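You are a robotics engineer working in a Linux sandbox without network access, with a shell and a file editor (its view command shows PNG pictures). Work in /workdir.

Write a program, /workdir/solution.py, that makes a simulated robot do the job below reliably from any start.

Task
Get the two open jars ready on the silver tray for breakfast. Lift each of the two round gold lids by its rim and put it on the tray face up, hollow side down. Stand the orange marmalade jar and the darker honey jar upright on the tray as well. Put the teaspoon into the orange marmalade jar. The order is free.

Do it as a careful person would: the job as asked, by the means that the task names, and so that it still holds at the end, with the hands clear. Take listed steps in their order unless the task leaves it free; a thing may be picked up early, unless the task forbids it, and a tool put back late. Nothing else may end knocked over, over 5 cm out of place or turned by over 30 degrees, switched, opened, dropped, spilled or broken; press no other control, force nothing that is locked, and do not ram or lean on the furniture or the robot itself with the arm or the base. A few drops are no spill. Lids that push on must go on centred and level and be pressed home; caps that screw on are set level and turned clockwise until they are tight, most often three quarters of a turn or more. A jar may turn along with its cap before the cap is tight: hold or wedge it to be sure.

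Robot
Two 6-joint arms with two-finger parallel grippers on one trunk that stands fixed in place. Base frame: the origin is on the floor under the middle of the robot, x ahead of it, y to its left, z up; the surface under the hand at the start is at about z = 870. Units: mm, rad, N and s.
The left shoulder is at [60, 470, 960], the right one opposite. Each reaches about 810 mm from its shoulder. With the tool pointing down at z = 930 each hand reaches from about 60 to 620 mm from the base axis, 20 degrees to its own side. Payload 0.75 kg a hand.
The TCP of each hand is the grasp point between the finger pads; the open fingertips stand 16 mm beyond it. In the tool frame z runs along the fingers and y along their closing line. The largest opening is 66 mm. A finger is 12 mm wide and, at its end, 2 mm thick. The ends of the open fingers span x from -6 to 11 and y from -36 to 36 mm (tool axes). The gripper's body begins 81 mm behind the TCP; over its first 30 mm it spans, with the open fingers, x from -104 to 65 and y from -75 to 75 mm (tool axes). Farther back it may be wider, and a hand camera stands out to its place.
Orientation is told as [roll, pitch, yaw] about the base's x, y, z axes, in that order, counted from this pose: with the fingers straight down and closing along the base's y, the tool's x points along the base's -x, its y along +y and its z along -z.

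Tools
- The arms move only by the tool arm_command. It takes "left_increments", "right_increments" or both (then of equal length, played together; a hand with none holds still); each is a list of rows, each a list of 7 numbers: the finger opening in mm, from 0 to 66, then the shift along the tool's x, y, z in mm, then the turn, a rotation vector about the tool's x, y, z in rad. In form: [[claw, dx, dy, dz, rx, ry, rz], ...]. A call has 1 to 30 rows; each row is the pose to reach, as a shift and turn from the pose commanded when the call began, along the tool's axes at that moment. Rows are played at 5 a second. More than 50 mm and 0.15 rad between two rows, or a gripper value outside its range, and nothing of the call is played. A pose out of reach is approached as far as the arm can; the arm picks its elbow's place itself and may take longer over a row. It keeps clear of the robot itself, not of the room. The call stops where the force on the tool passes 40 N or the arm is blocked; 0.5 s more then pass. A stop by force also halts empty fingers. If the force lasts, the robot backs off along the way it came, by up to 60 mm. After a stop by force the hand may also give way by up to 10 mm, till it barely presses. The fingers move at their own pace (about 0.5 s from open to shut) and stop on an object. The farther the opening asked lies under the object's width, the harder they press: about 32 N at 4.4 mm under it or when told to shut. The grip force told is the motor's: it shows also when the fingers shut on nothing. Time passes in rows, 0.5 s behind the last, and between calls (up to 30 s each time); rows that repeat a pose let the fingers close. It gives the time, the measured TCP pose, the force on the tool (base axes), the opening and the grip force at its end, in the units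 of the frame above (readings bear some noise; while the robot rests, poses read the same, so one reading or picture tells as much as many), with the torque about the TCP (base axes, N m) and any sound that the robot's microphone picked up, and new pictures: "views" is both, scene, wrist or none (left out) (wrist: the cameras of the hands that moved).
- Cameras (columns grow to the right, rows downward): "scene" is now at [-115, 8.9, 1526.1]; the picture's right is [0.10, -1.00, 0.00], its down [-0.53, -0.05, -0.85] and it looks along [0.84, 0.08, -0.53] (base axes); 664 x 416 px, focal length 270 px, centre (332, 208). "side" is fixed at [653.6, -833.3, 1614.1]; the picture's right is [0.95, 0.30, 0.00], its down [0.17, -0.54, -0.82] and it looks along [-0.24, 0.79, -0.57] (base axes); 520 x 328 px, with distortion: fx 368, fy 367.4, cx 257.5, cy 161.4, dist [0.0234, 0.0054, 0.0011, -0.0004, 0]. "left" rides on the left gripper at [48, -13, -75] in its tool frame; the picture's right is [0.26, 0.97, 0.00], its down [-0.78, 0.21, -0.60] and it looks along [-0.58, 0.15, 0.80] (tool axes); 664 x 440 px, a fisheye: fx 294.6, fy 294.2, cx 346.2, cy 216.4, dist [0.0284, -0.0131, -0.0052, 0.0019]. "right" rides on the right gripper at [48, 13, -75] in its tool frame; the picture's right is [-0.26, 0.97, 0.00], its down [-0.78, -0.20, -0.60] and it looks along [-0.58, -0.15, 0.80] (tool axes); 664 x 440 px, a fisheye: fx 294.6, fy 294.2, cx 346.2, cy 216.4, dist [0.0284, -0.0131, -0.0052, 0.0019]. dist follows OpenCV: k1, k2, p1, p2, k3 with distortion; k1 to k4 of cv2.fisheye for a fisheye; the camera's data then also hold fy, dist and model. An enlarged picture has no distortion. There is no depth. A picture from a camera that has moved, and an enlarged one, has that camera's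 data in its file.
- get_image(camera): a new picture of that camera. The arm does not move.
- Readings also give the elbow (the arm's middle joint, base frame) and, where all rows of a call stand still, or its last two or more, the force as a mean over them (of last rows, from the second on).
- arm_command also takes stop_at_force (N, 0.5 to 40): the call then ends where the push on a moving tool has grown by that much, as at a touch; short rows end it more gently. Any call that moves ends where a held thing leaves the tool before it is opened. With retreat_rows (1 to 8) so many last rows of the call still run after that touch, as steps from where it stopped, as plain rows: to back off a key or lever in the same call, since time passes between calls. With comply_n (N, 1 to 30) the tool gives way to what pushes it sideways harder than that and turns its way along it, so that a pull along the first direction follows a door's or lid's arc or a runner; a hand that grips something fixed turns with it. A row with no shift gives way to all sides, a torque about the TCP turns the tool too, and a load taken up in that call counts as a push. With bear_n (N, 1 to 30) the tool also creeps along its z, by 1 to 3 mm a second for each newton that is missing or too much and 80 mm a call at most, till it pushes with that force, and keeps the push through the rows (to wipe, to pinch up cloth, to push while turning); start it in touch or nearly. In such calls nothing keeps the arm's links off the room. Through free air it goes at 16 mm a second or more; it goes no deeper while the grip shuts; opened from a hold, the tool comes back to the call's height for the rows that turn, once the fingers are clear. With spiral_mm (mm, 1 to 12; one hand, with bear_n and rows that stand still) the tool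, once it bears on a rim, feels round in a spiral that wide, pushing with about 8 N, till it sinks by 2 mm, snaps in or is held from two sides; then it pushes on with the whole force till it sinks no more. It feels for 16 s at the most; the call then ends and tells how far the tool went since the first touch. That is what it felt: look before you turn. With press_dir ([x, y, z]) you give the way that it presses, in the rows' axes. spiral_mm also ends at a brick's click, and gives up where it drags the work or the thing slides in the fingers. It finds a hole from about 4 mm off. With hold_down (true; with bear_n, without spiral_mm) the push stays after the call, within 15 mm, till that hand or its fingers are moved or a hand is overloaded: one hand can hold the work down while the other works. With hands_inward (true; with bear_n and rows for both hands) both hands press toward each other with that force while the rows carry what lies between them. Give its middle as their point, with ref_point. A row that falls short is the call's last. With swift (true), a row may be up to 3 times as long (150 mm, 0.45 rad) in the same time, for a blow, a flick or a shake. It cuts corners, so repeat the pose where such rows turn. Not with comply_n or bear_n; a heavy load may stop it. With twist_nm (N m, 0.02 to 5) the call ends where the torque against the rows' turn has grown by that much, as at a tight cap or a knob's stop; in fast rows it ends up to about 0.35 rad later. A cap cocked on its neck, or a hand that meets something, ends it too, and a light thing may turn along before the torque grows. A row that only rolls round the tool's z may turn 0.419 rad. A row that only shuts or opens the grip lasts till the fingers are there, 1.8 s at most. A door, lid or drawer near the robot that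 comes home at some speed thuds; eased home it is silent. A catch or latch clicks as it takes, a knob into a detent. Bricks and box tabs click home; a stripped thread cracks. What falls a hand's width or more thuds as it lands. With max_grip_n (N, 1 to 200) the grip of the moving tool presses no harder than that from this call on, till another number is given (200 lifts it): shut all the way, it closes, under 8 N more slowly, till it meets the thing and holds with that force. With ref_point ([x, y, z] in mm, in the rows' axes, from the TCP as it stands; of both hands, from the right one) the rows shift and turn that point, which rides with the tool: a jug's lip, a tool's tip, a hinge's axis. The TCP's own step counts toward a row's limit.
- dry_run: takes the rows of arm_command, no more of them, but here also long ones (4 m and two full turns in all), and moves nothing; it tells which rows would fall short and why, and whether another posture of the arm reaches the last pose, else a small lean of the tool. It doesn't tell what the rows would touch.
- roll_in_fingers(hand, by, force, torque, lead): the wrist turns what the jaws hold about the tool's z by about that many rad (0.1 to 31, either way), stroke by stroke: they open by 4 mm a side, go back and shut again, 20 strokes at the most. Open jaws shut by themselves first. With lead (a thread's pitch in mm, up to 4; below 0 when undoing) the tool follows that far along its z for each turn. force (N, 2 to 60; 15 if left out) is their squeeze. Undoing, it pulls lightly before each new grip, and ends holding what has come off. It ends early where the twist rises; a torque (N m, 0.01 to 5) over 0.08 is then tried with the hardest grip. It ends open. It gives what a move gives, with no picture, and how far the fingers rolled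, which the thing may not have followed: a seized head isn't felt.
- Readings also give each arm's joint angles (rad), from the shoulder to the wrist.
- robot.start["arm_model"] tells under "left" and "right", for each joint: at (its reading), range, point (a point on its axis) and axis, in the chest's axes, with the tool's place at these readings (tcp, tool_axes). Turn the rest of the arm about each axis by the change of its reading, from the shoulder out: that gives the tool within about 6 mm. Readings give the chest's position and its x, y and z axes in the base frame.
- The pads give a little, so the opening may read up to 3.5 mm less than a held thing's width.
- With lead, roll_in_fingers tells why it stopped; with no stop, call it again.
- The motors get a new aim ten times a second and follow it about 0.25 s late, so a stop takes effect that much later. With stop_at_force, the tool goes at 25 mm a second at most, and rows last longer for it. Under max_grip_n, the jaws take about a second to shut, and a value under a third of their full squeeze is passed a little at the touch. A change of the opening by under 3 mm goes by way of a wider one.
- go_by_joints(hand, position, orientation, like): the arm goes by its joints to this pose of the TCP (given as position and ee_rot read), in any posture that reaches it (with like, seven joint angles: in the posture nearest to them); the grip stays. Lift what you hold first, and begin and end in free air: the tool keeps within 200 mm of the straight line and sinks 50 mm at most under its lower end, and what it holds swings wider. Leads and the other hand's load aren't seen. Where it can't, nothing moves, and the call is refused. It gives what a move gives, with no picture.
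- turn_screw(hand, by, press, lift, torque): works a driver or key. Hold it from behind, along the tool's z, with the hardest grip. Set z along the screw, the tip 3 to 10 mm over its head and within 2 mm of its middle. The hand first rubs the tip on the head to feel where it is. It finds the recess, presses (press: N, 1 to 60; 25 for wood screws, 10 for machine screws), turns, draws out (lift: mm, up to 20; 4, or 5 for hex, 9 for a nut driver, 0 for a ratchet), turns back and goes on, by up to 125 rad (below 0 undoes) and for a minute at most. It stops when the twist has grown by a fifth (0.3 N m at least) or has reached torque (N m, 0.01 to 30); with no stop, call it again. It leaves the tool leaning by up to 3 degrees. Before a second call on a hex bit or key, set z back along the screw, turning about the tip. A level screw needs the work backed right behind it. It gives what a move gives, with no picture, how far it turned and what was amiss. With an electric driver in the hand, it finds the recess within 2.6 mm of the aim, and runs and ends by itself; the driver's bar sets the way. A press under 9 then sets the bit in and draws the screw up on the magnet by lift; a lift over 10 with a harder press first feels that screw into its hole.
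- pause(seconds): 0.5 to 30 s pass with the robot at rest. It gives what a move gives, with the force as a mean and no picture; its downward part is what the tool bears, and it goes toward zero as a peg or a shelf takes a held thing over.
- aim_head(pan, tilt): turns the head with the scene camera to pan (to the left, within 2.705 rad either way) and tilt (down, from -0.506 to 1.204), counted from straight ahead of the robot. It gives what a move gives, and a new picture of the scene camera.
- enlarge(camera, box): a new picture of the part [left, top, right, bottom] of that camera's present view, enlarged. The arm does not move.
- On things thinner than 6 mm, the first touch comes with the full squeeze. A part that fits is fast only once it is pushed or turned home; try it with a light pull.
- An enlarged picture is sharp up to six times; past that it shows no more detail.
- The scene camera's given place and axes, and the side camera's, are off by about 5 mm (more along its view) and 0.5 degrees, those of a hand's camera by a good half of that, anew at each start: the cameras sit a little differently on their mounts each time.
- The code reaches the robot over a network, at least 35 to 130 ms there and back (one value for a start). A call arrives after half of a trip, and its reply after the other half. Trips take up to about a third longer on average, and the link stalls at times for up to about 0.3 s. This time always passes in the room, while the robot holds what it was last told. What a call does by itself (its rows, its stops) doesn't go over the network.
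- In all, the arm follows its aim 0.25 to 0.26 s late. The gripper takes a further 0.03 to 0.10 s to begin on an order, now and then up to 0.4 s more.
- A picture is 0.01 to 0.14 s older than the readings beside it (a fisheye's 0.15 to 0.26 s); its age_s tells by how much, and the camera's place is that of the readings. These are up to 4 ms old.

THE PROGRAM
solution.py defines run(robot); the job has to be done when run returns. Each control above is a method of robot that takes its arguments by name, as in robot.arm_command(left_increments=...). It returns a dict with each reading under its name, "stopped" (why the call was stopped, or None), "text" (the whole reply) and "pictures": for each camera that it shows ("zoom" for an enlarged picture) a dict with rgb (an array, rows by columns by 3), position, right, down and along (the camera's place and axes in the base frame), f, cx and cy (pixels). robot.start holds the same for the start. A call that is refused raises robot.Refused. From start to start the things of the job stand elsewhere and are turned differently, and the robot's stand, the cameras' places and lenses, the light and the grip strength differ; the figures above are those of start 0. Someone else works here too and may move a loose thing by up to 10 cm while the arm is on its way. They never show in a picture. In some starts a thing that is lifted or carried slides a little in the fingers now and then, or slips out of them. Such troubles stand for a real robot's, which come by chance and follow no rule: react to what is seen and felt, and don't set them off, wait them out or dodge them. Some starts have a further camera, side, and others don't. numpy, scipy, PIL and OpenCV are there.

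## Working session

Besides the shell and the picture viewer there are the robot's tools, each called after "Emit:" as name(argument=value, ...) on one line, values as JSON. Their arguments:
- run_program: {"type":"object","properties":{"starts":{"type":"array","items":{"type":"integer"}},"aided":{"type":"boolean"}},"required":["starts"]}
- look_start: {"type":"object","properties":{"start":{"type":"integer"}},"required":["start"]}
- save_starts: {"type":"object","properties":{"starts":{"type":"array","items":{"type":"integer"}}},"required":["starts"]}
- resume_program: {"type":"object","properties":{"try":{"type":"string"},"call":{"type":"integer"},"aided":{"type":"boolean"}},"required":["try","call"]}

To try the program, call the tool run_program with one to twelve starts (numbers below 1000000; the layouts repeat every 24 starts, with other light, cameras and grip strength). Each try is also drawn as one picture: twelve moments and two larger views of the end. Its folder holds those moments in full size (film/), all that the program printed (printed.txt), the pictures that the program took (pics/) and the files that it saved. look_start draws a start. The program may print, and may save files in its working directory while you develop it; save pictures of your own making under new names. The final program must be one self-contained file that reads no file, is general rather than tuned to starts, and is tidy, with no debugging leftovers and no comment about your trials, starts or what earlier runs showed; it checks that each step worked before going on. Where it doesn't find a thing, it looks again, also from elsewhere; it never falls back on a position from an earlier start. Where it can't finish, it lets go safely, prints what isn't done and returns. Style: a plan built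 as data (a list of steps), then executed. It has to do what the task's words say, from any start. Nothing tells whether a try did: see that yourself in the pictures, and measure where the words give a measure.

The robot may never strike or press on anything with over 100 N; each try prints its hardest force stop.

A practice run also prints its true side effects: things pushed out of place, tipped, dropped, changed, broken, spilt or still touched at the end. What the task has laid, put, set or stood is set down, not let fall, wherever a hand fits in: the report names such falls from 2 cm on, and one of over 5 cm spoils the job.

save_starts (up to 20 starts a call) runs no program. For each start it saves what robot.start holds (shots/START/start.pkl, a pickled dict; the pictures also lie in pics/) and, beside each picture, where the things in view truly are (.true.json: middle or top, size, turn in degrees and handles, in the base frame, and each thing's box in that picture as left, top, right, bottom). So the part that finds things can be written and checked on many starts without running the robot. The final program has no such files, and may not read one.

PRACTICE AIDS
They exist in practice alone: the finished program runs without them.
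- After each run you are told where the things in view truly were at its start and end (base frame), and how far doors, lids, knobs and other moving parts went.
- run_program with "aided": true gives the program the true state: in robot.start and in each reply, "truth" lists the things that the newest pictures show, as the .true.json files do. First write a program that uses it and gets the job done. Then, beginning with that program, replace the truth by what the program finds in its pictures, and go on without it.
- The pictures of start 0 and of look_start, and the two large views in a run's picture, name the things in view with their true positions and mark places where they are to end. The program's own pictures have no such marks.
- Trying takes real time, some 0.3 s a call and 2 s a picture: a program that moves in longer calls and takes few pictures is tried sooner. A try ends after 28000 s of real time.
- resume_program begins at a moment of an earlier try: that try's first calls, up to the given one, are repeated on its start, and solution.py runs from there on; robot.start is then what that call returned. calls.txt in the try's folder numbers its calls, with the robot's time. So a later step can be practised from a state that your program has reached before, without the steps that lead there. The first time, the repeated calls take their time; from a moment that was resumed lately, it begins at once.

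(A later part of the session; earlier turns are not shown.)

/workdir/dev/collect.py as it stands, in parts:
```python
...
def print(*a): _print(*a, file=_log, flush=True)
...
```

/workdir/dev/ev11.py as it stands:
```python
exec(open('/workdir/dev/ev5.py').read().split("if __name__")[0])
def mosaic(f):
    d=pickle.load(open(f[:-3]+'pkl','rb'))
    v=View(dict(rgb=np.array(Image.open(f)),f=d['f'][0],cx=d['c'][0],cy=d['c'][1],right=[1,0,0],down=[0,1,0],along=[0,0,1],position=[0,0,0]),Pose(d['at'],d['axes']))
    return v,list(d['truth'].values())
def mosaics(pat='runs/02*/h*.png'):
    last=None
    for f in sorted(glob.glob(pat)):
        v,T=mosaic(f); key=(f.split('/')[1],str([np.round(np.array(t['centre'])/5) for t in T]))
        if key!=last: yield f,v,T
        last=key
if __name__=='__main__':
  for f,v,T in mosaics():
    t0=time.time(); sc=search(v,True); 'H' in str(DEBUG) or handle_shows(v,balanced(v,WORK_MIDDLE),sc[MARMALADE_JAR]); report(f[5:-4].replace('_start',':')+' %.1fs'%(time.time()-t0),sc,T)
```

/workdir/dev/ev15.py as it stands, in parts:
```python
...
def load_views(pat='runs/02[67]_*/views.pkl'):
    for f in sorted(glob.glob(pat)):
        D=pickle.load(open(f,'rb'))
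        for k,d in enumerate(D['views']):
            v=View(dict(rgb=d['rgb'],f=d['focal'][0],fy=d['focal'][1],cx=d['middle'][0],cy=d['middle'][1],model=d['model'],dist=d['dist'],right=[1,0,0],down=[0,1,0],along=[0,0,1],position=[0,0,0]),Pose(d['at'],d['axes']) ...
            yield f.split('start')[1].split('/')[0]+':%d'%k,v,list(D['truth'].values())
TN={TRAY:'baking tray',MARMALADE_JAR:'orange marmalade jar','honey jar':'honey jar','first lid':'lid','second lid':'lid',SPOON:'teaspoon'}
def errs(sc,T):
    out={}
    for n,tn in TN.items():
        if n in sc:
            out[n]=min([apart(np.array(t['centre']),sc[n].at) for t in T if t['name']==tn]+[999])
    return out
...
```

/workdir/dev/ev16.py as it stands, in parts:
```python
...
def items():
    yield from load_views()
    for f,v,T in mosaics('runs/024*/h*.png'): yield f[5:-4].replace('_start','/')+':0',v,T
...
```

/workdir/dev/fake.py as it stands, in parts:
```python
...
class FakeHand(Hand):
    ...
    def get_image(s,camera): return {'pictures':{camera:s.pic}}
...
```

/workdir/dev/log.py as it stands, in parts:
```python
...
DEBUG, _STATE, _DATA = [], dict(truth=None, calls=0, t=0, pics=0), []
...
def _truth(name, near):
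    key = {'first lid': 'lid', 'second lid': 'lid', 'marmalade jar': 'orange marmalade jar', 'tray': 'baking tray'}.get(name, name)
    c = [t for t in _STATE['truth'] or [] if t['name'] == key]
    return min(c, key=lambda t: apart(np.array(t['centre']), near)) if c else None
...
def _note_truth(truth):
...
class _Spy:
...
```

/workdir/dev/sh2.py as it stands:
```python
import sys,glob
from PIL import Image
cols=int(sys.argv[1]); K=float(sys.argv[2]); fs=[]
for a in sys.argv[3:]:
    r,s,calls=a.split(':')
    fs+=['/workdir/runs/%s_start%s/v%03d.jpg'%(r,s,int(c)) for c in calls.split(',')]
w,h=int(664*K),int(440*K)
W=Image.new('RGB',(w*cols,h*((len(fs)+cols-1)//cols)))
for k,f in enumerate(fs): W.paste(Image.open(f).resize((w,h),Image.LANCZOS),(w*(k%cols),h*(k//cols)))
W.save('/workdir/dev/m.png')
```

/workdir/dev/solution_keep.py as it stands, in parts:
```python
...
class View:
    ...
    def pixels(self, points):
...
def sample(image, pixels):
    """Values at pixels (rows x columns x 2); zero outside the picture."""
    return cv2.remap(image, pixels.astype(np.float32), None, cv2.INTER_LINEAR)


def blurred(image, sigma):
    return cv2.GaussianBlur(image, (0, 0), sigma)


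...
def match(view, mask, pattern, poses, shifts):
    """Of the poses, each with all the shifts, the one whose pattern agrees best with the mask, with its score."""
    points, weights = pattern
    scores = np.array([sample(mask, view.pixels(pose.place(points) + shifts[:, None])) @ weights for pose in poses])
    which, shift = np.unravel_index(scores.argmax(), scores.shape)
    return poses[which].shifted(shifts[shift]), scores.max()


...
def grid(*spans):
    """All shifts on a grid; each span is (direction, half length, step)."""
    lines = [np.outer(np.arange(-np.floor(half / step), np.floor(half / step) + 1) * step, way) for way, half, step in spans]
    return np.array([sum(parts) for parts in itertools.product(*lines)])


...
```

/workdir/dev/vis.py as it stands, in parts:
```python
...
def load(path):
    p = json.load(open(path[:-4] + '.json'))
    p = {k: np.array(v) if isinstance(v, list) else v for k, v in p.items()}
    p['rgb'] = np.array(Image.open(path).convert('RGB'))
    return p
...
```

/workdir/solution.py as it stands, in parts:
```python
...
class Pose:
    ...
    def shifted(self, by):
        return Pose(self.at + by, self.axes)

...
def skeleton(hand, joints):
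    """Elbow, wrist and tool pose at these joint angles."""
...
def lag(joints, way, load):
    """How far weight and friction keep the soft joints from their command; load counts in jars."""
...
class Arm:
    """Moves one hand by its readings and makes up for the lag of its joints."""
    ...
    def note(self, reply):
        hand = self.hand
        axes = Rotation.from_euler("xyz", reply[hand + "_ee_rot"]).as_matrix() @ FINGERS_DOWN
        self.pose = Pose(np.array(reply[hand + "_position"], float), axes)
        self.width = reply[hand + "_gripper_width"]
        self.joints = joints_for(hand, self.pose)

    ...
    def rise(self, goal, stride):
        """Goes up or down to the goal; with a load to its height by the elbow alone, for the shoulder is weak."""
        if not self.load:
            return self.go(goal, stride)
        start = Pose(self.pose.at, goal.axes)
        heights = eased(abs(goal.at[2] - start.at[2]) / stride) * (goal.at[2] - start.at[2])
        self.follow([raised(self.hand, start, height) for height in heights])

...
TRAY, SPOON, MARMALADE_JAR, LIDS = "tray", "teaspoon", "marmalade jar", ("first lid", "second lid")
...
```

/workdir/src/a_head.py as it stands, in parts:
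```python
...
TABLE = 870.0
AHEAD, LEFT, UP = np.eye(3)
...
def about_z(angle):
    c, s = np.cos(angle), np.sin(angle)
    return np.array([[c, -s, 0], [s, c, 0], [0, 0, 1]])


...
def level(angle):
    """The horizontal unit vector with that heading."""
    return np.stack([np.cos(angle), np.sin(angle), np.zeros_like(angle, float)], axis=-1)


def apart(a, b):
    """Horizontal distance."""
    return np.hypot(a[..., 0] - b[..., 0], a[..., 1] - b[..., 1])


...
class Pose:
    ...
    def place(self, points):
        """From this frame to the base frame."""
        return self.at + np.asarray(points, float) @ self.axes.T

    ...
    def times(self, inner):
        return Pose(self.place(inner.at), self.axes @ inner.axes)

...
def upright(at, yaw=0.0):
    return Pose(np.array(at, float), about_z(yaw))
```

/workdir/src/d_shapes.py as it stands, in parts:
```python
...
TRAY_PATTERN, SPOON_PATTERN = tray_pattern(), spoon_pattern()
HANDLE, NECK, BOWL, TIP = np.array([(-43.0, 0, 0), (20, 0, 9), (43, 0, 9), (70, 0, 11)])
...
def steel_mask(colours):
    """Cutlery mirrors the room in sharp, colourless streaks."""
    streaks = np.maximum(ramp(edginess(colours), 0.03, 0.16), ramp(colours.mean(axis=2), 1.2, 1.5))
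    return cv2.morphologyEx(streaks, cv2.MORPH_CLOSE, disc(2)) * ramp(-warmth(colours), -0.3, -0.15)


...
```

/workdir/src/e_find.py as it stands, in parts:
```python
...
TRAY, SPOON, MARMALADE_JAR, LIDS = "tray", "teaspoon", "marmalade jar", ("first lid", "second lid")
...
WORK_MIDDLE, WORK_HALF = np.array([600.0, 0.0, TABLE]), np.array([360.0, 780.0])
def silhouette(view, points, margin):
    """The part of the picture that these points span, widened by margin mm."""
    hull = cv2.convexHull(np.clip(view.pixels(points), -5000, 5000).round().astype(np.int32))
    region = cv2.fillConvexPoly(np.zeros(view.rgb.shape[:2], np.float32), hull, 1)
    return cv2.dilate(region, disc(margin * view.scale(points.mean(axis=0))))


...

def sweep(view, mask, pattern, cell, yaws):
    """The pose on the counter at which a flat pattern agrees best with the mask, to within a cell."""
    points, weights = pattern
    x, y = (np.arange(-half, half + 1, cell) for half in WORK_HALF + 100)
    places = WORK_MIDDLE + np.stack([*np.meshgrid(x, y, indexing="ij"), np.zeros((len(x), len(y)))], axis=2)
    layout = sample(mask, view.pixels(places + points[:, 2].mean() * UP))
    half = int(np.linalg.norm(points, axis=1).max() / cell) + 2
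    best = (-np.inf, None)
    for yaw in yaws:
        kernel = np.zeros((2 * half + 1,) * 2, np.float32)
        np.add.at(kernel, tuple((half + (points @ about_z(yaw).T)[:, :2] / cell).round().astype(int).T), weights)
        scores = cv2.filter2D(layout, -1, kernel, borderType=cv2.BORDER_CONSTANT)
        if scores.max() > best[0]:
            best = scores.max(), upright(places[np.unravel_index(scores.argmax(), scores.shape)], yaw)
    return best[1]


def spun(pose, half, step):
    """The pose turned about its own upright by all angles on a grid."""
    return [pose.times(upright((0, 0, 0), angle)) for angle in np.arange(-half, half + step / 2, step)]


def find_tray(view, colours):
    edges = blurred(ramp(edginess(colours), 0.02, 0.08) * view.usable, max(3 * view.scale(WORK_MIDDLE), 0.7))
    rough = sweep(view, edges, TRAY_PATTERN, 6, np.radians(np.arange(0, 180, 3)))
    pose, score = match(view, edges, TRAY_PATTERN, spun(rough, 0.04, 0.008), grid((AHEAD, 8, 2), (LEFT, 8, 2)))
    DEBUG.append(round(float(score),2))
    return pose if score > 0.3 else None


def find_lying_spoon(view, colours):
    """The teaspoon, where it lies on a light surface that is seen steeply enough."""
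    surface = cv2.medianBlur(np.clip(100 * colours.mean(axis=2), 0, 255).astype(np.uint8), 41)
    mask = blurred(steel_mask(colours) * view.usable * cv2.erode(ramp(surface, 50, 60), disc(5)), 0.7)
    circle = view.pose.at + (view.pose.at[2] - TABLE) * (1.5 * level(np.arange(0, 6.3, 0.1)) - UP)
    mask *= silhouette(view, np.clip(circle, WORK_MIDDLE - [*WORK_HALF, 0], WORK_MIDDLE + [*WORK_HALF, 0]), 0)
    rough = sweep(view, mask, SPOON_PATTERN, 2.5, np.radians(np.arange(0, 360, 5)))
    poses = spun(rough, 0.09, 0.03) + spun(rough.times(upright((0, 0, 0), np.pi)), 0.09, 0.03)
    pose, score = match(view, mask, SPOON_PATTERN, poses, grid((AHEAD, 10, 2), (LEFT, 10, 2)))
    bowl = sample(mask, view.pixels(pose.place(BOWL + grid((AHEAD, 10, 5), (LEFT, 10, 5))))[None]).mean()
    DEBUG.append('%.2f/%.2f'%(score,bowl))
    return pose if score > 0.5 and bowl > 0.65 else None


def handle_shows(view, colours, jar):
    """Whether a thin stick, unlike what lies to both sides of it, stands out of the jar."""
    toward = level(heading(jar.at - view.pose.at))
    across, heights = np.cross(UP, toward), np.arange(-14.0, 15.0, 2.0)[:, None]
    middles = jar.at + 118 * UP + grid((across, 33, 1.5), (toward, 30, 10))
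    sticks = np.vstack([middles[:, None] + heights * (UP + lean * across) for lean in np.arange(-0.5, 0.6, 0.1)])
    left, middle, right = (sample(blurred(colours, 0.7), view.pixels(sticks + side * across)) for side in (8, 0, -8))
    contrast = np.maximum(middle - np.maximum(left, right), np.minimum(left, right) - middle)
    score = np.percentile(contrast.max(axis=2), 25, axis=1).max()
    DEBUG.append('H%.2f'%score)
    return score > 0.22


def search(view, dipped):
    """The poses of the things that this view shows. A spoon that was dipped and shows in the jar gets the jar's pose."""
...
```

```bash
cd /workdir && cat > dev/ev17.py <<'EOF'
import pickle,numpy as np
np.set_printoptions(precision=2,suppress=True,linewidth=200)
R=pickle.load(open('dev/spoonfeat.pkl','rb'))
print('score bowl handle ends plain med steep')
for fish in (False,True):
    for true in (True,False):
        F=np.array([r[5] for r in R if r[1]==fish and r[3]==true])
        print('fish',fish,'true',true,len(F),'ranks',np.bincount([r[2] for r in R if r[1]==fish and r[3]==true]))
        for p in (0,5,50,95,100): print('   ',p,np.percentile(F,p,axis=0))
ok=lambda f:f[0]>0.5 and f[1]>0.65 and f[3]<0.5 and f[4]>0.6 and f[5]>0.5
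for r in R:
    if ok(r[5])!=r[3] and (not r[3] or not r[1]): print(r[0],'true' if r[3] else 'FALSE',r[2],r[4],r[5])
print('fish true accepted',sum(ok(r[5]) for r in R if r[1] and r[3]))
EOF
python dev/ev17.py
```

```text
score bowl handle ends plain med steep
fish False true True 114 ranks [87 18  6  1  2]
    0 [0.59 0.73 0.47 0.   0.54 0.81 0.69]
    5 [0.63 0.89 0.87 0.   0.77 0.86 0.7 ]
    50 [0.72 0.96 0.99 0.   0.87 0.92 0.75]
    95 [0.79 1.   1.   0.83 0.92 1.02 0.97]
    100 [0.83 1.   1.   0.93 0.95 1.05 0.97]
fish False true False 501 ranks [ 36 105 117 122 121]
    0 [0.42 0.   0.62 0.   0.   0.07 0.62]
    5 [0.45 0.24 0.77 0.72 0.   0.49 0.87]
    50 [0.55 0.58 0.96 0.96 0.45 0.8  1.1 ]
    95 [0.66 0.75 1.   1.   0.74 0.97 1.43]
    100 [0.7  0.89 1.   1.   0.96 1.08 1.47]
fish True true True 22 ranks [16  2  1  2  1]
    0 [0.53 0.33 0.64 0.   0.37 0.14 0.26]
    5 [0.55 0.36 0.71 0.   0.51 0.23 0.34]
    50 [0.66 0.88 0.93 0.05 0.87 1.01 0.75]
    95 [0.77 0.96 1.   0.95 1.   1.18 1.32]
    100 [0.78 0.99 1.   0.97 1.   1.24 1.33]
fish True true False 578 ranks [104 118 119 118 119]
    0 [0.08 0.   0.12 0.   0.   0.07 0.13]
    5 [0.48 0.22 0.82 0.84 0.   0.16 0.34]
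    50 [0.57 0.4  0.95 0.95 0.1  0.58 1.24]
    95 [0.68 0.87 1.   1.   0.65 1.04 1.34]
    100 [0.75 1.   1.   1.   1.   2.09 1.45]
24:2 true 0 [365. 272.] [0.82 0.73 0.88 0.   0.54 0.87 0.9 ]
25:0 true 0 [318.  20.] [0.7  0.97 1.   0.86 0.82 0.91 0.69]
25:1 true 0 [318.  18.] [0.67 1.   1.   0.84 0.94 0.92 0.7 ]
25:2 true 0 [318.  20.] [0.7  0.98 0.99 0.85 0.85 0.92 0.7 ]
27:0 true 2 [ 312. -275.] [0.61 0.98 0.99 0.82 0.77 0.84 0.8 ]
27:2 true 4 [ 315. -273.] [0.59 0.97 0.95 0.83 0.8  0.82 0.79]
29:0 true 0 [328. -48.] [0.74 0.95 1.   0.92 0.84 0.87 0.71]
29:1 true 0 [326. -48.] [0.74 0.92 1.   0.84 0.84 0.87 0.72]
29:2 true 0 [328. -48.] [0.72 0.92 0.94 0.93 0.85 0.86 0.71]
31:0 true 0 [318. 120.] [0.76 0.9  1.   0.7  0.79 0.81 0.71]
31:1 true 0 [314. 118.] [0.71 0.89 1.   0.65 0.79 0.9  0.7 ]
31:2 true 0 [322. 122.] [0.79 0.94 1.   0.58 0.79 0.89 0.74]
45:0 true 1 [415.  62.] [0.65 0.98 0.99 0.57 0.79 0.83 0.85]
45:1 true 0 [418.  68.] [0.66 0.99 0.95 0.65 0.78 0.91 0.86]
45:2 true 1 [412.  60.] [0.7  0.96 1.   0.66 0.87 0.87 0.86]
fish true accepted 17
```

```bash
cd /workdir && cat >> dev/ev17.py <<'EOF'
print()
for b,p in ((0.8,0.7),(0.75,0.7),(0.8,0.65),(0.85,0.7)):
    ok=lambda f:f[0]>0.55 and f[1]>b and f[4]>p and f[5]>0.5
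    print(b,p,'missed head',sum(not ok(r[5]) for r in R if not r[1] and r[3]),'fish ok',sum(ok(r[5]) for r in R if r[1] and r[3]))
    for r in R:
        if ok(r[5]) and not r[3]: print('   ',r[0],r[2],r[4],r[5])
EOF
python dev/ev17.py | sed -n '/^$/,$p'
```

```text
0.8 0.7 missed head 2 fish ok 13
    47:0 3 [706.   6.] [0.64 0.89 1.   1.   0.96 0.89 1.3 ]
0.75 0.7 missed head 2 fish ok 14
    47:0 3 [706.   6.] [0.64 0.89 1.   1.   0.96 0.89 1.3 ]
    024/12/h052:0 2 [ 735. -250.] [0.59 0.78 0.95 0.98 0.72 0.71 1.4 ]
    024/12/h182:0 3 [ 735. -250.] [0.58 0.77 0.96 0.98 0.74 0.71 1.4 ]
0.8 0.65 missed head 2 fish ok 13
    47:0 3 [706.   6.] [0.64 0.89 1.   1.   0.96 0.89 1.3 ]
0.85 0.7 missed head 2 fish ok 11
    47:0 3 [706.   6.] [0.64 0.89 1.   1.   0.96 0.89 1.3 ]
```

```bash
cd /workdir && python - <<'EOF'
import re
p='src/e_find.py'; s=open(p).read()
a=s.index('def sweep('); b=s.index('def spun(')
s=s[:a]+'''def sweep(view, mask, pattern, cell, yaws):
    """Poses on the counter at which a flat pattern agrees with the mask, to within a cell, the best first."""
    points, weights = pattern
    x, y = (np.arange(-half, half + 1, cell) for half in WORK_HALF + 100)
    places = WORK_MIDDLE + np.stack([*np.meshgrid(x, y, indexing="ij"), np.zeros((len(x), len(y)))], axis=2)
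    layout = sample(mask, view.pixels(places + points[:, 2].mean() * UP))
    half = int(np.linalg.norm(points, axis=1).max() / cell) + 2
    best, best_yaw = np.full(layout.shape, -1.0), np.zeros(layout.shape)
    for yaw in yaws:
        kernel = np.zeros((2 * half + 1,) * 2, np.float32)
        np.add.at(kernel, tuple((half + (points @ about_z(yaw).T)[:, :2] / cell).round().astype(int).T), weights)
        scores = cv2.filter2D(layout, -1, kernel, borderType=cv2.BORDER_CONSTANT)
        best_yaw[scores > best] = yaw
        best = np.maximum(best, scores)
    while True:
        peak = np.unravel_index(best.argmax(), best.shape)
        yield upright(places[peak], best_yaw[peak])
        best[apart(places, places[peak]) < 80] = -1


'''+s[b:]
s=s.replace('rough = sweep(view, edges, TRAY_PATTERN, 6, np.radians(np.arange(0, 180, 3)))','rough = next(sweep(view, edges, TRAY_PATTERN, 6, np.radians(np.arange(0, 180, 3))))')
s=s.replace('return pose if score > 0.3 else None','return pose if score > 0.38 else None')
a=s.index('def find_lying_spoon('); b=s.index('def handle_shows(')
s=s[:a]+'''def is_spoon(view, colours, steel, pose):
    """Unlike an edge, the teaspoon has a wide bowl and an end, and the same light surface all round it."""
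    def values(image, points):
        return sample(image, view.pixels(pose.place(points))[None])[0]

    bowl = values(steel, BOWL + grid((AHEAD, 10, 5), (LEFT, 10, 5))).mean()
    goes_on = min(values(steel, (end, 0, 5) + grid((LEFT, 12, 2))).max() for end in (-88, 88))
    around = values(colours, SPOON_PATTERN[0][SPOON_PATTERN[1] < 0] * (1.08, 1.25, 1)).mean(axis=1)
    plain = (np.abs(around / max(np.median(around), 0.6) - 1) < 0.2).mean()
    DEBUG.append('%.2f/%.2f/%.2f'%(bowl,goes_on,plain))
    return bowl > 0.7 and goes_on < 0.5 and plain > 0.62


def find_lying_spoon(view, colours):
    """The teaspoon, if it lies where the counter is seen steeply enough."""
    steel = blurred(steel_mask(colours), 0.7)
    circle = view.pose.at + (view.pose.at[2] - TABLE) * (1.5 * level(np.arange(0, 6.3, 0.1)) - UP)
    steep = silhouette(view, np.clip(circle, WORK_MIDDLE - [*WORK_HALF, 0], WORK_MIDDLE + [*WORK_HALF, 0]), 0)
    mask = steel * view.usable * steep
    for rough in itertools.islice(sweep(view, mask, SPOON_PATTERN, 2.5, np.radians(np.arange(0, 360, 5))), 8):
        poses = spun(rough, 0.09, 0.03) + spun(rough.times(upright((0, 0, 0), np.pi)), 0.09, 0.03)
        pose, score = match(view, steel * view.usable, SPOON_PATTERN, poses, grid((AHEAD, 10, 2), (LEFT, 10, 2)))
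        if score > 0.52 and is_spoon(view, colours, steel, pose):
            return pose
    return None


'''+s[b:]
open(p,'w').write(s)
EOF
cat > dev/ev18.py <<'EOF'
import sys; part=int(sys.argv[1]); sys.argv=['x']
exec(open('/workdir/dev/ev15.py').read()); cv2.setNumThreads(1)
rows={}
for tag,v,T in load_views():
    if int(tag.split(':')[0])%2!=part: continue
    DEBUG.clear(); sc=search(v,False); e=errs(sc,T)
    k=int(tag.split(':')[1])
    bad=[n for n in e if e[n]>(30 if k<3 else 70)]
    rows.setdefault(tag.split(':')[0],[]).append(''.join((n[0].upper() if n!=SPOON else 'P') if n in sc and n not in bad else '!' if n in bad else '.' for n in TN))
    if SPOON in bad or (k<3 and SPOON not in sc): print(tag,[(n,round(e[n]),sc[n].at[:2].round()) for n in bad],*DEBUG[10:])
for s,r in rows.items(): print(s,*r)
EOF
export OMP_NUM_THREADS=1 OPENBLAS_NUM_THREADS=1; (python dev/ev18.py 0 > dev/o0.txt &  python dev/ev18.py 1 > dev/o1.txt; wait); cat dev/o0.txt dev/o1.txt
```

```text
24:2 [] 0.45 0.73/0.00/0.57 0.52/0.95/0.04 0.41/0.95/0.01 0.27/0.93/0.07
26:5 [('honey jar', 123, array([ 619., -364.])), ('teaspoon', 150, array([456.,  30.]))] 0.66/0.29/0.04 0.55/0.98/0.07 0.25/0.92/0.00 0.80/0.00/0.66
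28:5 [('honey jar', 102, array([ 670., -557.])), ('teaspoon', 159, array([498., 104.]))] 0.70/0.10/0.70
36:1 [] 0.29/0.00/0.55 0.28/0.00/0.55
42:0 [] 0.46 0.97/0.55/0.77 0.46/0.00/0.55
42:1 [] 0.53 0.97/0.56/0.78
44:2 [] 0.52 0.40/0.00/0.52 0.57/0.95/0.00 0.32/0.00/0.56
24 TMHFSP TMHFSP TMHFS. .M.... .M.F.P ..!..P ...F.. ..H... .M.F..
26 TMHFSP TMHFSP TMHFSP ...F.. .M.F.P ..!F.! ..H... ...... T!HF..
28 TMHFSP TMHFSP TMHFSP ...F.. .M.F.. ..!F.! ..H... ..H... TMHF..
30 TMHFSP TMHFSP TMHFSP ...F.. .M.... T.HF.. ..H... ..HF.. TMHFS.
32 TMHFSP TMHFSP TMHFSP .M.F.P .M.F.. ..HFSP ...F.. ..H... .!HF..
34 TMHFSP TMHFSP TMHFSP .M.... .M.F.. ...FS. ...F.. ..H... TMHF..
36 TMHFSP TM.F.. TMHFSP ...... ...... .M.F.. T.HFSP TM.F.P TMHFS.
42 TMHFS. TMHFS. TMHFSP .M.F.. .M.F.P T.HFS. ...F.. ...... ..HF..
44 TMHFSP TMHFSP TMHFS. .M...P .M.F.. T.HFSP ...F.. ..H... .!HF..
46 TMHFSP TMHFSP TMHFSP .M.... .M.F.. T..F.P ...F.. ..H... .M.F..
27:1 [] 0.45
31:4 [('teaspoon', 320, array([636., 158.]))] 0.78/0.80/0.30 0.71/0.04/0.66
41:5 [('teaspoon', 222, array([530.,  88.]))]
25 TMHFSP TMHFSP TMHFSP ...... .M.F.. T..FS. ..HF.. ..HF.. TM.F..
27 TMHFSP TMHFS. TMHFSP ...F.. .M.... .MHF.. ..HF.P ...F.P .M.FS.
29 TMHFSP TMHFSP TMHFSP ...F.. .M.F.. T..FS. ..H..P ...... TMHF.P
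31 TMHFSP TMHFSP TMHFSP ...F.. .M.F.! T.HFSP ...... ..H... TM.F..
33 TMHFSP TMHFSP TMHFSP ...F.P .M.... T..F.P ...F.. ..H... .!.F..
35 TMHFSP TMHFSP TMHFSP ...F.. .M!... .M.F.. ...... ..H... T!.F..
41 TMHFSP TMHFSP TMHFSP ...F.. .M.F.. ...F.! ..H... ..H... TM.F..
43 TMHFSP TMHFSP TMHFSP .M.F.. .M.F.. T.HFSP ...F.. ..H... T!HF..
45 TMHFSP TMHFSP TMHFSP .M.... .M.F.. T.HF.P ...... ...FS. TM.FS.
47 TMHFSP TMHFSP TMHFSP ...F.. .!.... .M.F.. ..H!.. ...F.. T!.F..
```

```bash
cd /workdir && sed -i 's/return bowl > 0.7 and goes_on < 0.5 and plain > 0.62/return min(bowl, plain + 0.1) > 0.78 and goes_on < 0.72/' src/e_find.py && python - <<'EOF'
p='/workdir/src/e_find.py'; s=open(p).read()
s=s.replace('return min(bowl, plain + 0.1) > 0.78 and goes_on < 0.72','return bowl > 0.8 and goes_on < 0.72 and plain > 0.68')
open(p,'w').write(s)
EOF
export OMP_NUM_THREADS=1 OPENBLAS_NUM_THREADS=1; (python dev/ev18.py 0 > dev/o0.txt &  python dev/ev18.py 1 > dev/o1.txt; wait); grep -h '\[' dev/o0.txt dev/o1.txt; grep -n "TROUBLE" -B6 runs/024_start14/log.txt | cut -c1-220 | head -30;  grep -n "does not see" -B4 runs/024_start16/log.txt | cut -c1-220 | head
```

```text
24:2 [] 0.45 0.73/0.00/0.57 0.52/0.95/0.04 0.41/0.95/0.01 0.27/0.93/0.07
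36:1 [] 0.29/0.00/0.55 0.28/0.00/0.55
42:2 [] 0.47 0.95/0.00/0.62 0.39/0.00/0.54
44:2 [] 0.52 0.40/0.00/0.52 0.57/0.95/0.00 0.32/0.00/0.56
27:1 [] 0.45
14- 34    66   look down true [530.0, -11.0] foot [874.0, 889.0] tilt 1 yaw -172.0
15- 43    80 scene mar [674. 407.][-14. -12.] fir [525. -12.][-5. -1.] cup [831. 123.] tra [552.  74.][-8. -8.] tea [320. 107.][-4. -3.] sec [464. 334.][-6. -8.] hon [ 643. -283.][-13.   4.] 0.98 /0.53/1.0 0.58 /0.80/1.0
16- 43    80 STEP marmalade jar left 45 0.0 0 [592.4 129.7 870. ]
17- 46    89  sight marmalade jar sup 0.79 vis 1.00 cov 0.69 at [688.4 418.7 871.2] moved [14.6 11.9  1.2] tilt [-2.1 -0.9] mount 0.98 true [688.0, 419.0] foot [870.0, 973.0] tilt 0 yaw -5.0
18- 48    91  sight marmalade jar sup 0.80 vis 1.00 cov 0.68 at [688.3 419.1 870.5] moved [-0.2  0.4 -0.7] tilt [-1.9 -0.8] mount 0.98 true [688.0, 419.0] foot [870.0, 973.0] tilt 0 yaw -5.0
19- 50    94  sight marmalade jar sup 0.53 vis 0.87 cov 0.70 at [691.  419.2 872. ] moved [2.7 0.1 1.6] tilt [-2.6 -0.8] mount 0.98 true [688.0, 419.0] foot [870.0, 973.0] tilt 0 yaw -5.0
20: 53   100 TROUBLE the left hand does not see the marmalade jar where it was
--
53-121   228  sight marmalade jar sup 0.82 vis 1.00 cov 0.70 at [687.8 419.  870.1] moved [-0.2  0.2 -0.3] tilt [-1.7 -0.8] mount 1.00 true [688.0, 419.0] foot [870.0, 973.0] tilt 0 yaw -5.0
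54-123   230  sight marmalade jar sup 0.65 vis 0.87 cov 0.68 at [687.6 419.3 870.4] moved [-0.1  0.4  0.3] tilt [-1.4 -0.8] mount 1.00 true [688.0, 419.0] foot [870.0, 973.0] tilt 0 yaw -5.0
55-125   232  sight marmalade jar sup 0.55 vis 0.72 cov 0.64 at [688.5 419.8 869.7] moved [ 0.9  0.4 -0.7] tilt [-1.4 -0.9] mount 1.00 true [688.0, 419.0] foot [870.0, 973.0] tilt 0 yaw -5.0
56-126   235   grasp err [-1.4  0.6 -2.1] deg [0.1 0.3 0.2] w 65.9 F [-18.3   0.9   0. ] q [-0.08, 0.45, 1.56, -0.0, 0.16, 0.02]
57-128   238   gripped err [-0.6  0.9  0.4] deg [-0.2 -0.2  0.2] w 59.5 F [ 4.8 -0.5  0.7] q [-0.08, 0.44, 1.56, -0.0, 0.15, 0.02]
58-129   240 STOPPED stopped in row 9 (left hand): the held thing left the tool; the commanded pose is now the measured one
59:133   249 TROUBLE the left arm was stopped: stopped in row 9 (left hand): the held thing left the tool; the commanded pose is now the measured one
217-441   839  sight marmalade jar sup 0.88 vis 0.89 cov 0.59 at [726.7 414.5 863.5] moved [ -2.2 -11.6  -6.5] tilt [-0.9 -4.1] mount 0.98 true [727.0, 416.0] foot [870.0, 973.0] tilt 0 yaw 5.0
218-443   841  sight marmalade jar sup 0.81 vis 1.00 cov 0.58 at [727.1 412.9 864.8] moved [ 0.4 -1.6  1.3] tilt [-1.2 -4.3] mount 0.98 true [727.0, 416.0] foot [870.0, 973.0] tilt 0 yaw 5.0
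219-445   843  sight marmalade jar sup 0.75 vis 0.87 cov 0.53 at [729.1 411.5 867.1] moved [ 2.  -1.4  2.2] tilt [-2.1 -4.5] mount 0.98 true [727.0, 416.0] foot [870.0, 973.0] tilt 0 yaw 5.0
220-447   846  sight marmalade jar sup 0.25 vis 0.60 cov 0.50 at [726.7 408.1 865.6] moved [-2.4 -3.4 -1.5] tilt [-1.5 -3.4] mount 0.98 true [727.0, 416.0] foot [870.0, 973.0] tilt 0 yaw 5.0
221:450   852 TROUBLE the left hand does not see the marmalade jar where it was
```

```bash
cd /workdir && python dev/sh2.py 3 0.75 024:14:48,50,125 024:16:443,445,447
```

```text
(no output)
```

View /workdir/dev/m.png

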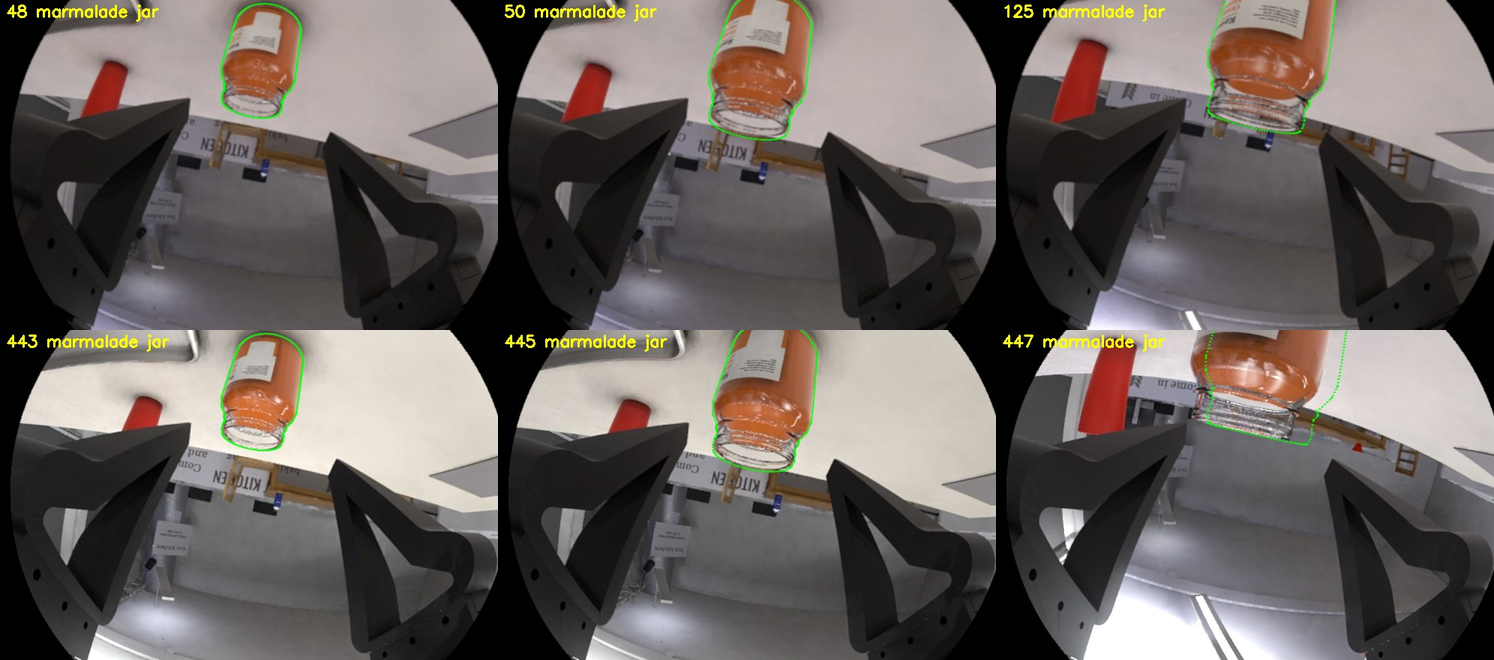

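```bash
cd /workdir && awk '$1>=505 && $1<=540' runs/024_start12/log.txt | cut -c1-200 | grep -v NOTE; awk '$1>=516 && $1<=532' runs/024_start12/joints.txt | cut -c1-150; sed -n '520,530p' runs/024_start12/calls.txt | cut -c1-250; grep -h MOVED runs/02[0-4]*/log.txt | cut -c1-160 | head -20
```

```text
513  1031 scene fir [ 611. -406.][12. -7.] cup [ 863. -332.] hon [ 705. -421.][18. -8.] sec [ 504. -336.][10. -7.] tra [ 594. -376.][ 0. -4.] mar [ 483. -445.][12. -9.] tea [674. 571.][388. 753.] 0.98
513  1031 STEP marmalade jar right 45 -0.5 0 [ 481.6 -431.1  870. ]
516  1045  sight marmalade jar sup 0.66 vis 0.84 cov 0.66 at [ 461.  -431.   868.1] moved [-22.3  14.3  -1.9] tilt [ 1.5 -2.5] mount 1.00 true [471.0, -436.0] foot [874.0, 977.0] tilt 0 yaw 140.0
518  1047  sight marmalade jar sup 0.62 vis 1.00 cov 0.68 at [ 461.1 -431.1  867.3] moved [ 0.1 -0.2 -0.7] tilt [ 0.7 -1.8] mount 1.00 true [471.0, -436.0] foot [874.0, 977.0] tilt 0 yaw 140.0
520  1050  sight marmalade jar sup 0.69 vis 0.92 cov 0.66 at [ 464.3 -433.8  869.2] moved [ 3.2 -2.7  1.9] tilt [ 0.1 -1.4] mount 1.00 true [471.0, -436.0] foot [874.0, 977.0] tilt 0 yaw 140.0
522  1051  sight marmalade jar sup 0.65 vis 0.83 cov 0.65 at [ 464.9 -434.3  870.2] moved [ 0.6 -0.6  1. ] tilt [ 0.1 -1.5] mount 1.00 true [471.0, -436.0] foot [874.0, 977.0] tilt 0 yaw 140.0
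523  1054   grasp err [ 0.6 -0.5 -1.3] deg [-0.1  0.3 -0.3] w 66.1 F [-13.   -1.6  -0.9] q [0.32, -0.09, 2.19, 0.51, 0.39, 0.51]
525  1057   gripped err [ 1.6 -1.1 -0.2] deg [-0.   0.  -0.2] w 60.3 F [-1.8 -1.1  0.4] q [0.32, -0.1, 2.19, 0.5, 0.39, 0.5]
526  1060   lifted err [ 3.2 -0.4  4.6] deg [ 0.1 -0.8 -0.3] w 10.9 F [-0.5 -1.3 -4.2] q [0.32, -0.1, 2.0, 0.52, 0.55, 0.46]
526  1060   look lifted true [489.0, -443.0] foot [874.0, 977.0] tilt 0 yaw 139.0
530  1068 TROUBLE the marmalade jar is not in the right hand
517 r n 3 q   619  -399  2254   687   731   640 | lag     0    20     2    -1     2     2 | z 1027.6 F [13.4  0.5  2.7]
519 r n 5 q   472  -281  2267   589   544   583 | lag    -2    -7     1    -7     9     9 | z 998.4 F [1.4 2.4 7.8]
521 r n 3 q   407  -206  2248   561   465   543 | lag     1     0    16     0     4     2 | z 986.1 F [-12.5   2.2  -1.9]
523 r n11 q   322   -94  2194   507   390   507 | lag     2     7     8     3     9     4 | z 969.2 F [-13.    1.5  -0.9]
524 r n 2 q   319   -95  2192   504   390   508 | lag    -3    14     5    -3     2     1 | z 969.7 F [-1.1  2.3 -1.1]
525 r n 4 q   319   -95  2192   504   387   505 | lag    -3    14     5    -2    -1    -2 | z 970.3 F [-2.  -0.7  0.4]
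526 r n 9 q   316   -95  1998   519   550   455 | lag     2    26     8     3     3     4 | z 1024.9 F [-0.8 -1.1 -4.2]
527 r n 4 q   315   -96  1996   515   553   454 | lag     1    25     7    -1     6     3 | z 1025.2 F [ 2.4  0.4 -2.9]
528 r n 9 q   393  -192  2034   571   624   487 | lag    -1    26     1    -1    -2     3 | z 1043.5 F [15.6 -1.   1.7]
529 r n 6 q   586  -351  2044   721   809   548 | lag    -2    30    -2    -6    -5     7 | z 1083.4 F [13.1 -2.5  4.3]
530 r n 6 q   770  -441  1910   904  1035   542 | lag    -5    16    16   -10     5     5 | z 1144.4 F [  0.   -2.  -11.2]
531 r n17 q  -501  -281  1538     8  1887    -5 | lag     2    -3    20     8    -7    -3 | z 1157.5 F [-11.4   1.4 -12.8]
520 1049.9 s get_image
521 1051.2 s arm_command
522 1051.4 s get_image
523 1054.3 s arm_command
524 1055.4 s arm_command
525 1057.0 s arm_command
526 1059.7 s arm_command
527 1061.6 s arm_command
528 1064.1 s arm_command
529 1065.9 s arm_command
530 1067.8 s arm_command
204   349 MOVED teaspoon [310.0, -279.0, 877.0] -> [313.0, -280.0, 878.0] yaw 61.0 -> 62.0 tilt 5
171   291 MOVED teaspoon [340.0, 93.0, 877.0] -> [341.0, 90.0, 877.0] yaw -159.0 -> -159.0 tilt 13
203   347 MOVED teaspoon [341.0, 90.0, 877.0] -> [342.0, 88.0, 877.0] yaw -159.0 -> -159.0 tilt 8
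169   316 MOVED teaspoon [389.0, 226.0, 877.0] -> [390.0, 225.0, 877.0] yaw -112.0 -> -110.0 tilt 6
```

```bash
cd /workdir && cat > dev/grips.py <<'EOF'
import sys,glob,re
for r in sorted(glob.glob('/workdir/runs/'+sys.argv[1]+'*'),key=lambda r:(r[14:17],int(r.split('start')[1]))):
    try: L=open(r+'/log.txt').read().split('\n')
    except: continue
    cur=None
    for l in L+['STEP x x x x x x']:
        if 'STEP' in l:
            if cur and len(cur)>1 and sys.argv[2] in cur[0]: print(*cur)
            cur=[r[14:].replace('_start',':')+' '+l.split()[0]+' '+' '.join(l.split('STEP ')[1].split()[:6])]
        m=re.search(r'(gripped|lifted|carried|down) err.* w ([\d.]+)',l)
        if m: cur.append(m[1][0]+m[2])
        m=re.search(r'look (lifted|down).*tilt (\d+)',l)
        if m: cur.append('t'+m[2])
        if 'left the tool' in l and 'STOPPED' in l or 'is not in' in l: cur.append('LOST')
EOF
python dev/grips.py 02[14] marmalade; python dev/grips.py 02[14] honey | grep -v 024:16
```

```text
021:1 37 marmalade jar left 55 0.0 0 g55.6 l53.7 t1 c53.7 d53.7 t0
021:3 129 marmalade jar left 65 0.0 0 g56.8 l54.5 t0 c54.0 d54.0 t1
021:3 158 marmalade jar right 45 0.0 0 g57.8 l54.1 t1 c53.3 d53.0 t0
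021:4 119 marmalade jar left 65 0.0 0 g55.9 l54.4 t1 c54.1 d54.1 t1
021:5 7 marmalade jar left 65 0.0 0 g61.2 l53.7 t1 c53.8 d53.8 t0
021:6 35 marmalade jar left 65 0.0 0 g59.9 l55.1 t0 c55.1 d55.1 t1
021:7 37 marmalade jar left 75 0.0 0 g56.7 l54.1 t0 c54.1 d54.1 t0
024:9 7 marmalade jar left 65 0.0 0 g58.2 l55.0 t1 c55.0 d55.0 t1
024:10 7 marmalade jar left 45 0.0 0 g58.5 l53.1 t1 c53.2 d53.2 t0
024:11 35 marmalade jar left 65 0.0 0 g56.9 l54.9 t0 c54.9 d54.9 t0
024:12 150 marmalade jar right 75 0.0 0 g56.1 l54.4 t1 c53.3 d53.3 t2
024:12 196 marmalade jar right 65 0.0 60 g57.4 l53.7 t1 c53.2 d53.2 t2
024:12 270 marmalade jar right 55 0.0 0 g58.2 l53.2 t1 c53.2 d53.2 t1
024:12 513 marmalade jar right 45 -0.5 0 g60.3 l10.9 t0 LOST
024:13 35 marmalade jar left 45 0.0 0 g58.5 l54.2 t1 c54.2 d54.2 t0
024:14 116 marmalade jar left 55 0.0 0 g59.5 LOST
024:14 138 marmalade jar left 65 0.0 0 g59.2 l54.1 t1 c54.1 d54.0 t1
024:15 7 marmalade jar left 45 0.0 0 g57.1 l53.6 t1 c53.6 d53.8 t0
024:16 485 marmalade jar left 55 0.0 0 g56.8 l53.8 t1 c53.8 d53.7 t0
021:1 94 honey jar right 55 0.0 0 g55.7 l51.7 t1 c51.7 d51.7 t0
021:2 7 honey jar right 45 0.0 0 g56.8 l51.9 t1 c51.9 d51.9 t0
021:3 66 honey jar right 55 0.0 30 g55.0 l53.5 t0 c53.5 d53.5 t1
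021:4 37 honey jar right 45 0.0 0 g55.9 l52.3 t1 c52.3 d52.3 t0
021:5 34 honey jar right 45 0.0 0 g54.7 l53.1 t1 c53.1 d53.3 t0
021:6 7 honey jar right 45 0.0 0 g55.7 l51.7 t1 c51.7 d51.6 t0
021:7 95 honey jar right 65 0.0 60 g56.4 l52.0 t1 c52.0 d52.0 t2
024:9 35 honey jar right 45 0.0 0 g56.0 l51.5 t0 c51.5 d51.5 t0
024:10 90 honey jar right 75 0.0 0 g54.5 l52.5 t1 c52.5 d52.5 t0
024:11 67 honey jar right 55 0.0 0 g56.4 l52.2 t1 c52.2 d52.2 t0
024:12 21 honey jar right 75 0.0 0 g54.7 l52.8 t1 c52.8 d52.8 t1
024:13 7 honey jar right 65 0.0 0 g55.2 l53.3 t1 c53.3 d53.3 t1
024:14 86 honey jar right 65 0.0 0 g56.3 l53.2 t1 c53.2 d53.2 t1
024:15 93 honey jar right 55 0.0 0 g54.5 l53.2 t0 c53.2 d53.2 t1
024:15 124 honey jar left 45 0.0 0 g56.5 l52.6 t1 c52.6 d52.5 t0
```

```bash
cd /workdir && sed -n '124,131p' runs/024_start14/calls.txt; awk '$1>=122 && $1<=131' runs/024_start14/joints.txt | cut -c1-150; cat > dev/exp_slip.py <<'EOF'
def run(robot):
    _note_truth(robot.start['truth'])
    robot=_Spy(robot)
    hand=Arm(robot,'left'); hand.opening=0.0
    hand.aim=skeleton('left', hand.joints - lag(hand.joints, 0, 0))[2]
    def shot(tag):
        r=robot.get_image(camera='left'); Image.fromarray(r['pictures']['left']['rgb']).save(tag+'_w.png')
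        t=_truth(MARMALADE_JAR,hand.pose.at)
        print(tag,r['t'],'w',r['left_gripper_width'],r['left_grip_force'],hand.pose.at,t['centre'],t['foot_top_z'],t['tilt'])
    shot('a')
    robot.pause(seconds=1.0); shot('b')
    for k in range(5):
        hand.load=1.0
        hand.rise(hand.pose.shifted(10*UP),10.0); shot('c%d'%k)
EOF
cat src/[a-z]_*.py dev/log.py dev/exp_slip.py > solution.py
```

```text
124 231.8 s arm_command
125 232.0 s get_image
126 234.9 s arm_command
127 236.0 s arm_command
128 237.6 s arm_command
129 240.1 s arm_command
130 242.3 s arm_command
131 244.8 s arm_command
122 l n 5 q   -83   268  1633     1   425    17 | lag     1     3    21     1     0    -1 | z 998.9 F [-16.3  -0.6  -0.7]
124 l n 4 q   -84   318  1689     3   152    17 | lag     0     3    -1     3    11     0 | z 988.7 F [ 5.  -0.5  6.5]
126 l n11 q   -82   446  1559    -3   157    20 | lag    -3     6    19    -3    -2    -2 | z 966.9 F [-18.3   0.9   0. ]
127 l n 2 q   -82   446  1559    -4   157    26 | lag     1    26     7     0     3     6 | z 967.0 F [-1.2  0.3 -2.1]
128 l n 4 q   -81   444  1559     0   150    17 | lag     2    24     7     3    -3    -3 | z 969.4 F [ 4.8 -0.5  0.7]
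129 l n 9 q   -80   444  1375     0   324    23 | lag     1    41    19    -2    -2     0 | z 1023.0 F [-3.6  0.6 -2.4]
130 l n 4 q   -80   444  1376     3   324    18 | lag     0    41    16     3    14    -4 | z 1022.7 F [-2.5 -0.3 -2.4]
131 l n 9 q   -80   341  1517     6   323    16 | lag     0    66     6     2    16    -2 | z 1022.9 F [21.3 -0.1  1. ]
```

Emit:
resume_program(try="024_start14", call=128, aided=true)

```text
start 14: the program crashed; ended at 238 s after 1 calls; force stops 0; side effects: jam is still touched; picture: runs/028_start14/film.png
truly, at the start (base frame, mm): lid middle [470.0, 342.0, 877.0], turned -180.0 degrees; baking tray middle [560.0, 82.0, 879.0], turned -90.0 degrees; lid middle [470.0, -178.0, 877.0], turned -180.0 degrees; honey jar middle [656.0, -287.0, 918.0], turned 75.0 degrees; orange marmalade jar middle [688.0, 419.0, 921.0], turned -5.0 degrees; teaspoon middle [324.0, 110.0, 877.0], turned -96.0 degrees
truly, at the end (base frame, mm): lid middle [532.0, 108.0, 881.0], turned 160.0 degrees; baking tray middle [560.0, 82.0, 879.0], turned -90.0 degrees; lid middle [530.0, -11.0, 881.0], turned -172.0 degrees; honey jar middle [611.0, -37.0, 922.0], turned 96.0 degrees; orange marmalade jar middle [688.0, 419.0, 921.0], turned -8.0 degrees; teaspoon middle [324.0, 110.0, 877.0], turned -96.0 degrees; red cup middle [850.0, 132.0, 940.0], turned -180.0 degrees; hob power key middle [399.0, -875.0, 874.0], slid to -0.0 (shut 0.0, open 2.0); hob minus key middle [399.0, -915.0, 874.0], slid to -0.0 (shut 0.0, open 2.0)
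truly, parts that move: hob power key slides from 0 (shut) to 2 (open) mm: -0 at the start, -0 to -0 on the way, -0 at the end; hob minus key slides from 0 (shut) to 2 (open) mm: -0 at the start, -0 to -0 on the way, -0 at the end; island upper wide drawer slides from 0 (shut) to 430 (open) mm: 0 at the start, 0 to 0 on the way, 0 at the end
Traceback (most recent call last):
  File "solution.py", line 1501, in run
    shot('a')
    ~~~~^^^^^
  File "solution.py", line 1500, in shot
    print(tag,r['t'],'w',r['left_gripper_width'],r['left_grip_force'],hand.pose.at,t['centre'],t['foot_top_z'],t['tilt'])
              ~^^^^^
KeyError: 't'
```

```bash
cd /workdir && python - <<'EOF'
s=open('dev/exp_slip.py').read()
s=s.replace("r['t'],'w',r['left_gripper_width'],r['left_grip_force'],","_STATE['t'],'w',hand.width,").replace("robot.pause(seconds=1.0)","hand.note(robot.pause(seconds=1.0))")
open('dev/exp_slip.py','w').write(s)
EOF
cat src/[a-z]_*.py dev/log.py dev/exp_slip.py > solution.py
```

```text
(no output)
```

Emit:
resume_program(try="024_start14", call=128, aided=true)

```text
start 14: the program ran to its end; ended at 248 s after 13 calls; force stops 0; side effects: jam is still touched; picture: runs/029_start14/film.png
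truly, at the start (base frame, mm): lid middle [470.0, 342.0, 877.0], turned -180.0 degrees; baking tray middle [560.0, 82.0, 879.0], turned -90.0 degrees; lid middle [470.0, -178.0, 877.0], turned -180.0 degrees; honey jar middle [656.0, -287.0, 918.0], turned 75.0 degrees; orange marmalade jar middle [688.0, 419.0, 921.0], turned -5.0 degrees; teaspoon middle [324.0, 110.0, 877.0], turned -96.0 degrees
truly, at the end (base frame, mm): lid middle [532.0, 108.0, 881.0], turned 160.0 degrees; baking tray middle [560.0, 82.0, 879.0], turned -90.0 degrees; lid middle [530.0, -11.0, 881.0], turned -172.0 degrees; honey jar middle [611.0, -37.0, 922.0], turned 96.0 degrees; orange marmalade jar middle [702.0, 422.0, 963.0], turned -11.0 degrees; teaspoon middle [324.0, 110.0, 877.0], turned -96.0 degrees; red cup middle [850.0, 132.0, 940.0], turned -180.0 degrees; hob power key middle [399.0, -875.0, 874.0], slid to -0.0 (shut 0.0, open 2.0); hob minus key middle [399.0, -915.0, 874.0], slid to -0.0 (shut 0.0, open 2.0)
truly, parts that move: hob power key slides from 0 (shut) to 2 (open) mm: -0 at the start, -0 to -0 on the way, -0 at the end; hob minus key slides from 0 (shut) to 2 (open) mm: -0 at the start, -0 to -0 on the way, -0 at the end
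a 0 w 59.6 [680.4 419.7 969.5] [688.0, 419.0, 921.0] [870.0, 973.0] 0
b 239.5 w 58.8 [680.6 419.7 970. ] [688.0, 419.0, 921.0] [870.0, 973.0] 0
c0 241.6 w 54.6 [684.4 420.  979.7] [691.0, 419.0, 926.0] [874.0, 979.0] 1
c1 243.2 w 54.6 [688.  420.5 989.3] [695.0, 420.0, 936.0] [884.0, 988.0] 1
c2 244.7 w 54.6 [691.  421.  998.6] [697.0, 421.0, 945.0] [893.0, 998.0] 1
c3 246.3 w 54.6 [ 693.6  420.8 1006.9] [700.0, 421.0, 954.0] [901.0, 1006.0] 1
c4 247.8 w 54.6 [ 696.3  421.2 1016.4] [702.0, 422.0, 963.0] [910.0, 1016.0] 2
```

```bash
cd /workdir && R=$(ls -d runs/029*); cat $R/printed.txt; python - <<EOF
from PIL import Image
fs=['a','b','c0','c1','c2','c4']
W=Image.new('RGB',(1500,660))
for k,f in enumerate(fs): W.paste(Image.open('$R/'+f+'_w.png').resize((500,330)),(500*(k%3),330*(k//3)))
W.save('dev/m.png')
EOF
```

```text
a 0 w 59.6 [680.4 419.7 969.5] [688.0, 419.0, 921.0] [870.0, 973.0] 0
b 239.5 w 58.8 [680.6 419.7 970. ] [688.0, 419.0, 921.0] [870.0, 973.0] 0
c0 241.6 w 54.6 [684.4 420.  979.7] [691.0, 419.0, 926.0] [874.0, 979.0] 1
c1 243.2 w 54.6 [688.  420.5 989.3] [695.0, 420.0, 936.0] [884.0, 988.0] 1
c2 244.7 w 54.6 [691.  421.  998.6] [697.0, 421.0, 945.0] [893.0, 998.0] 1
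c3 246.3 w 54.6 [ 693.6  420.8 1006.9] [700.0, 421.0, 954.0] [901.0, 1006.0] 1
c4 247.8 w 54.6 [ 696.3  421.2 1016.4] [702.0, 422.0, 963.0] [910.0, 1016.0] 2
```

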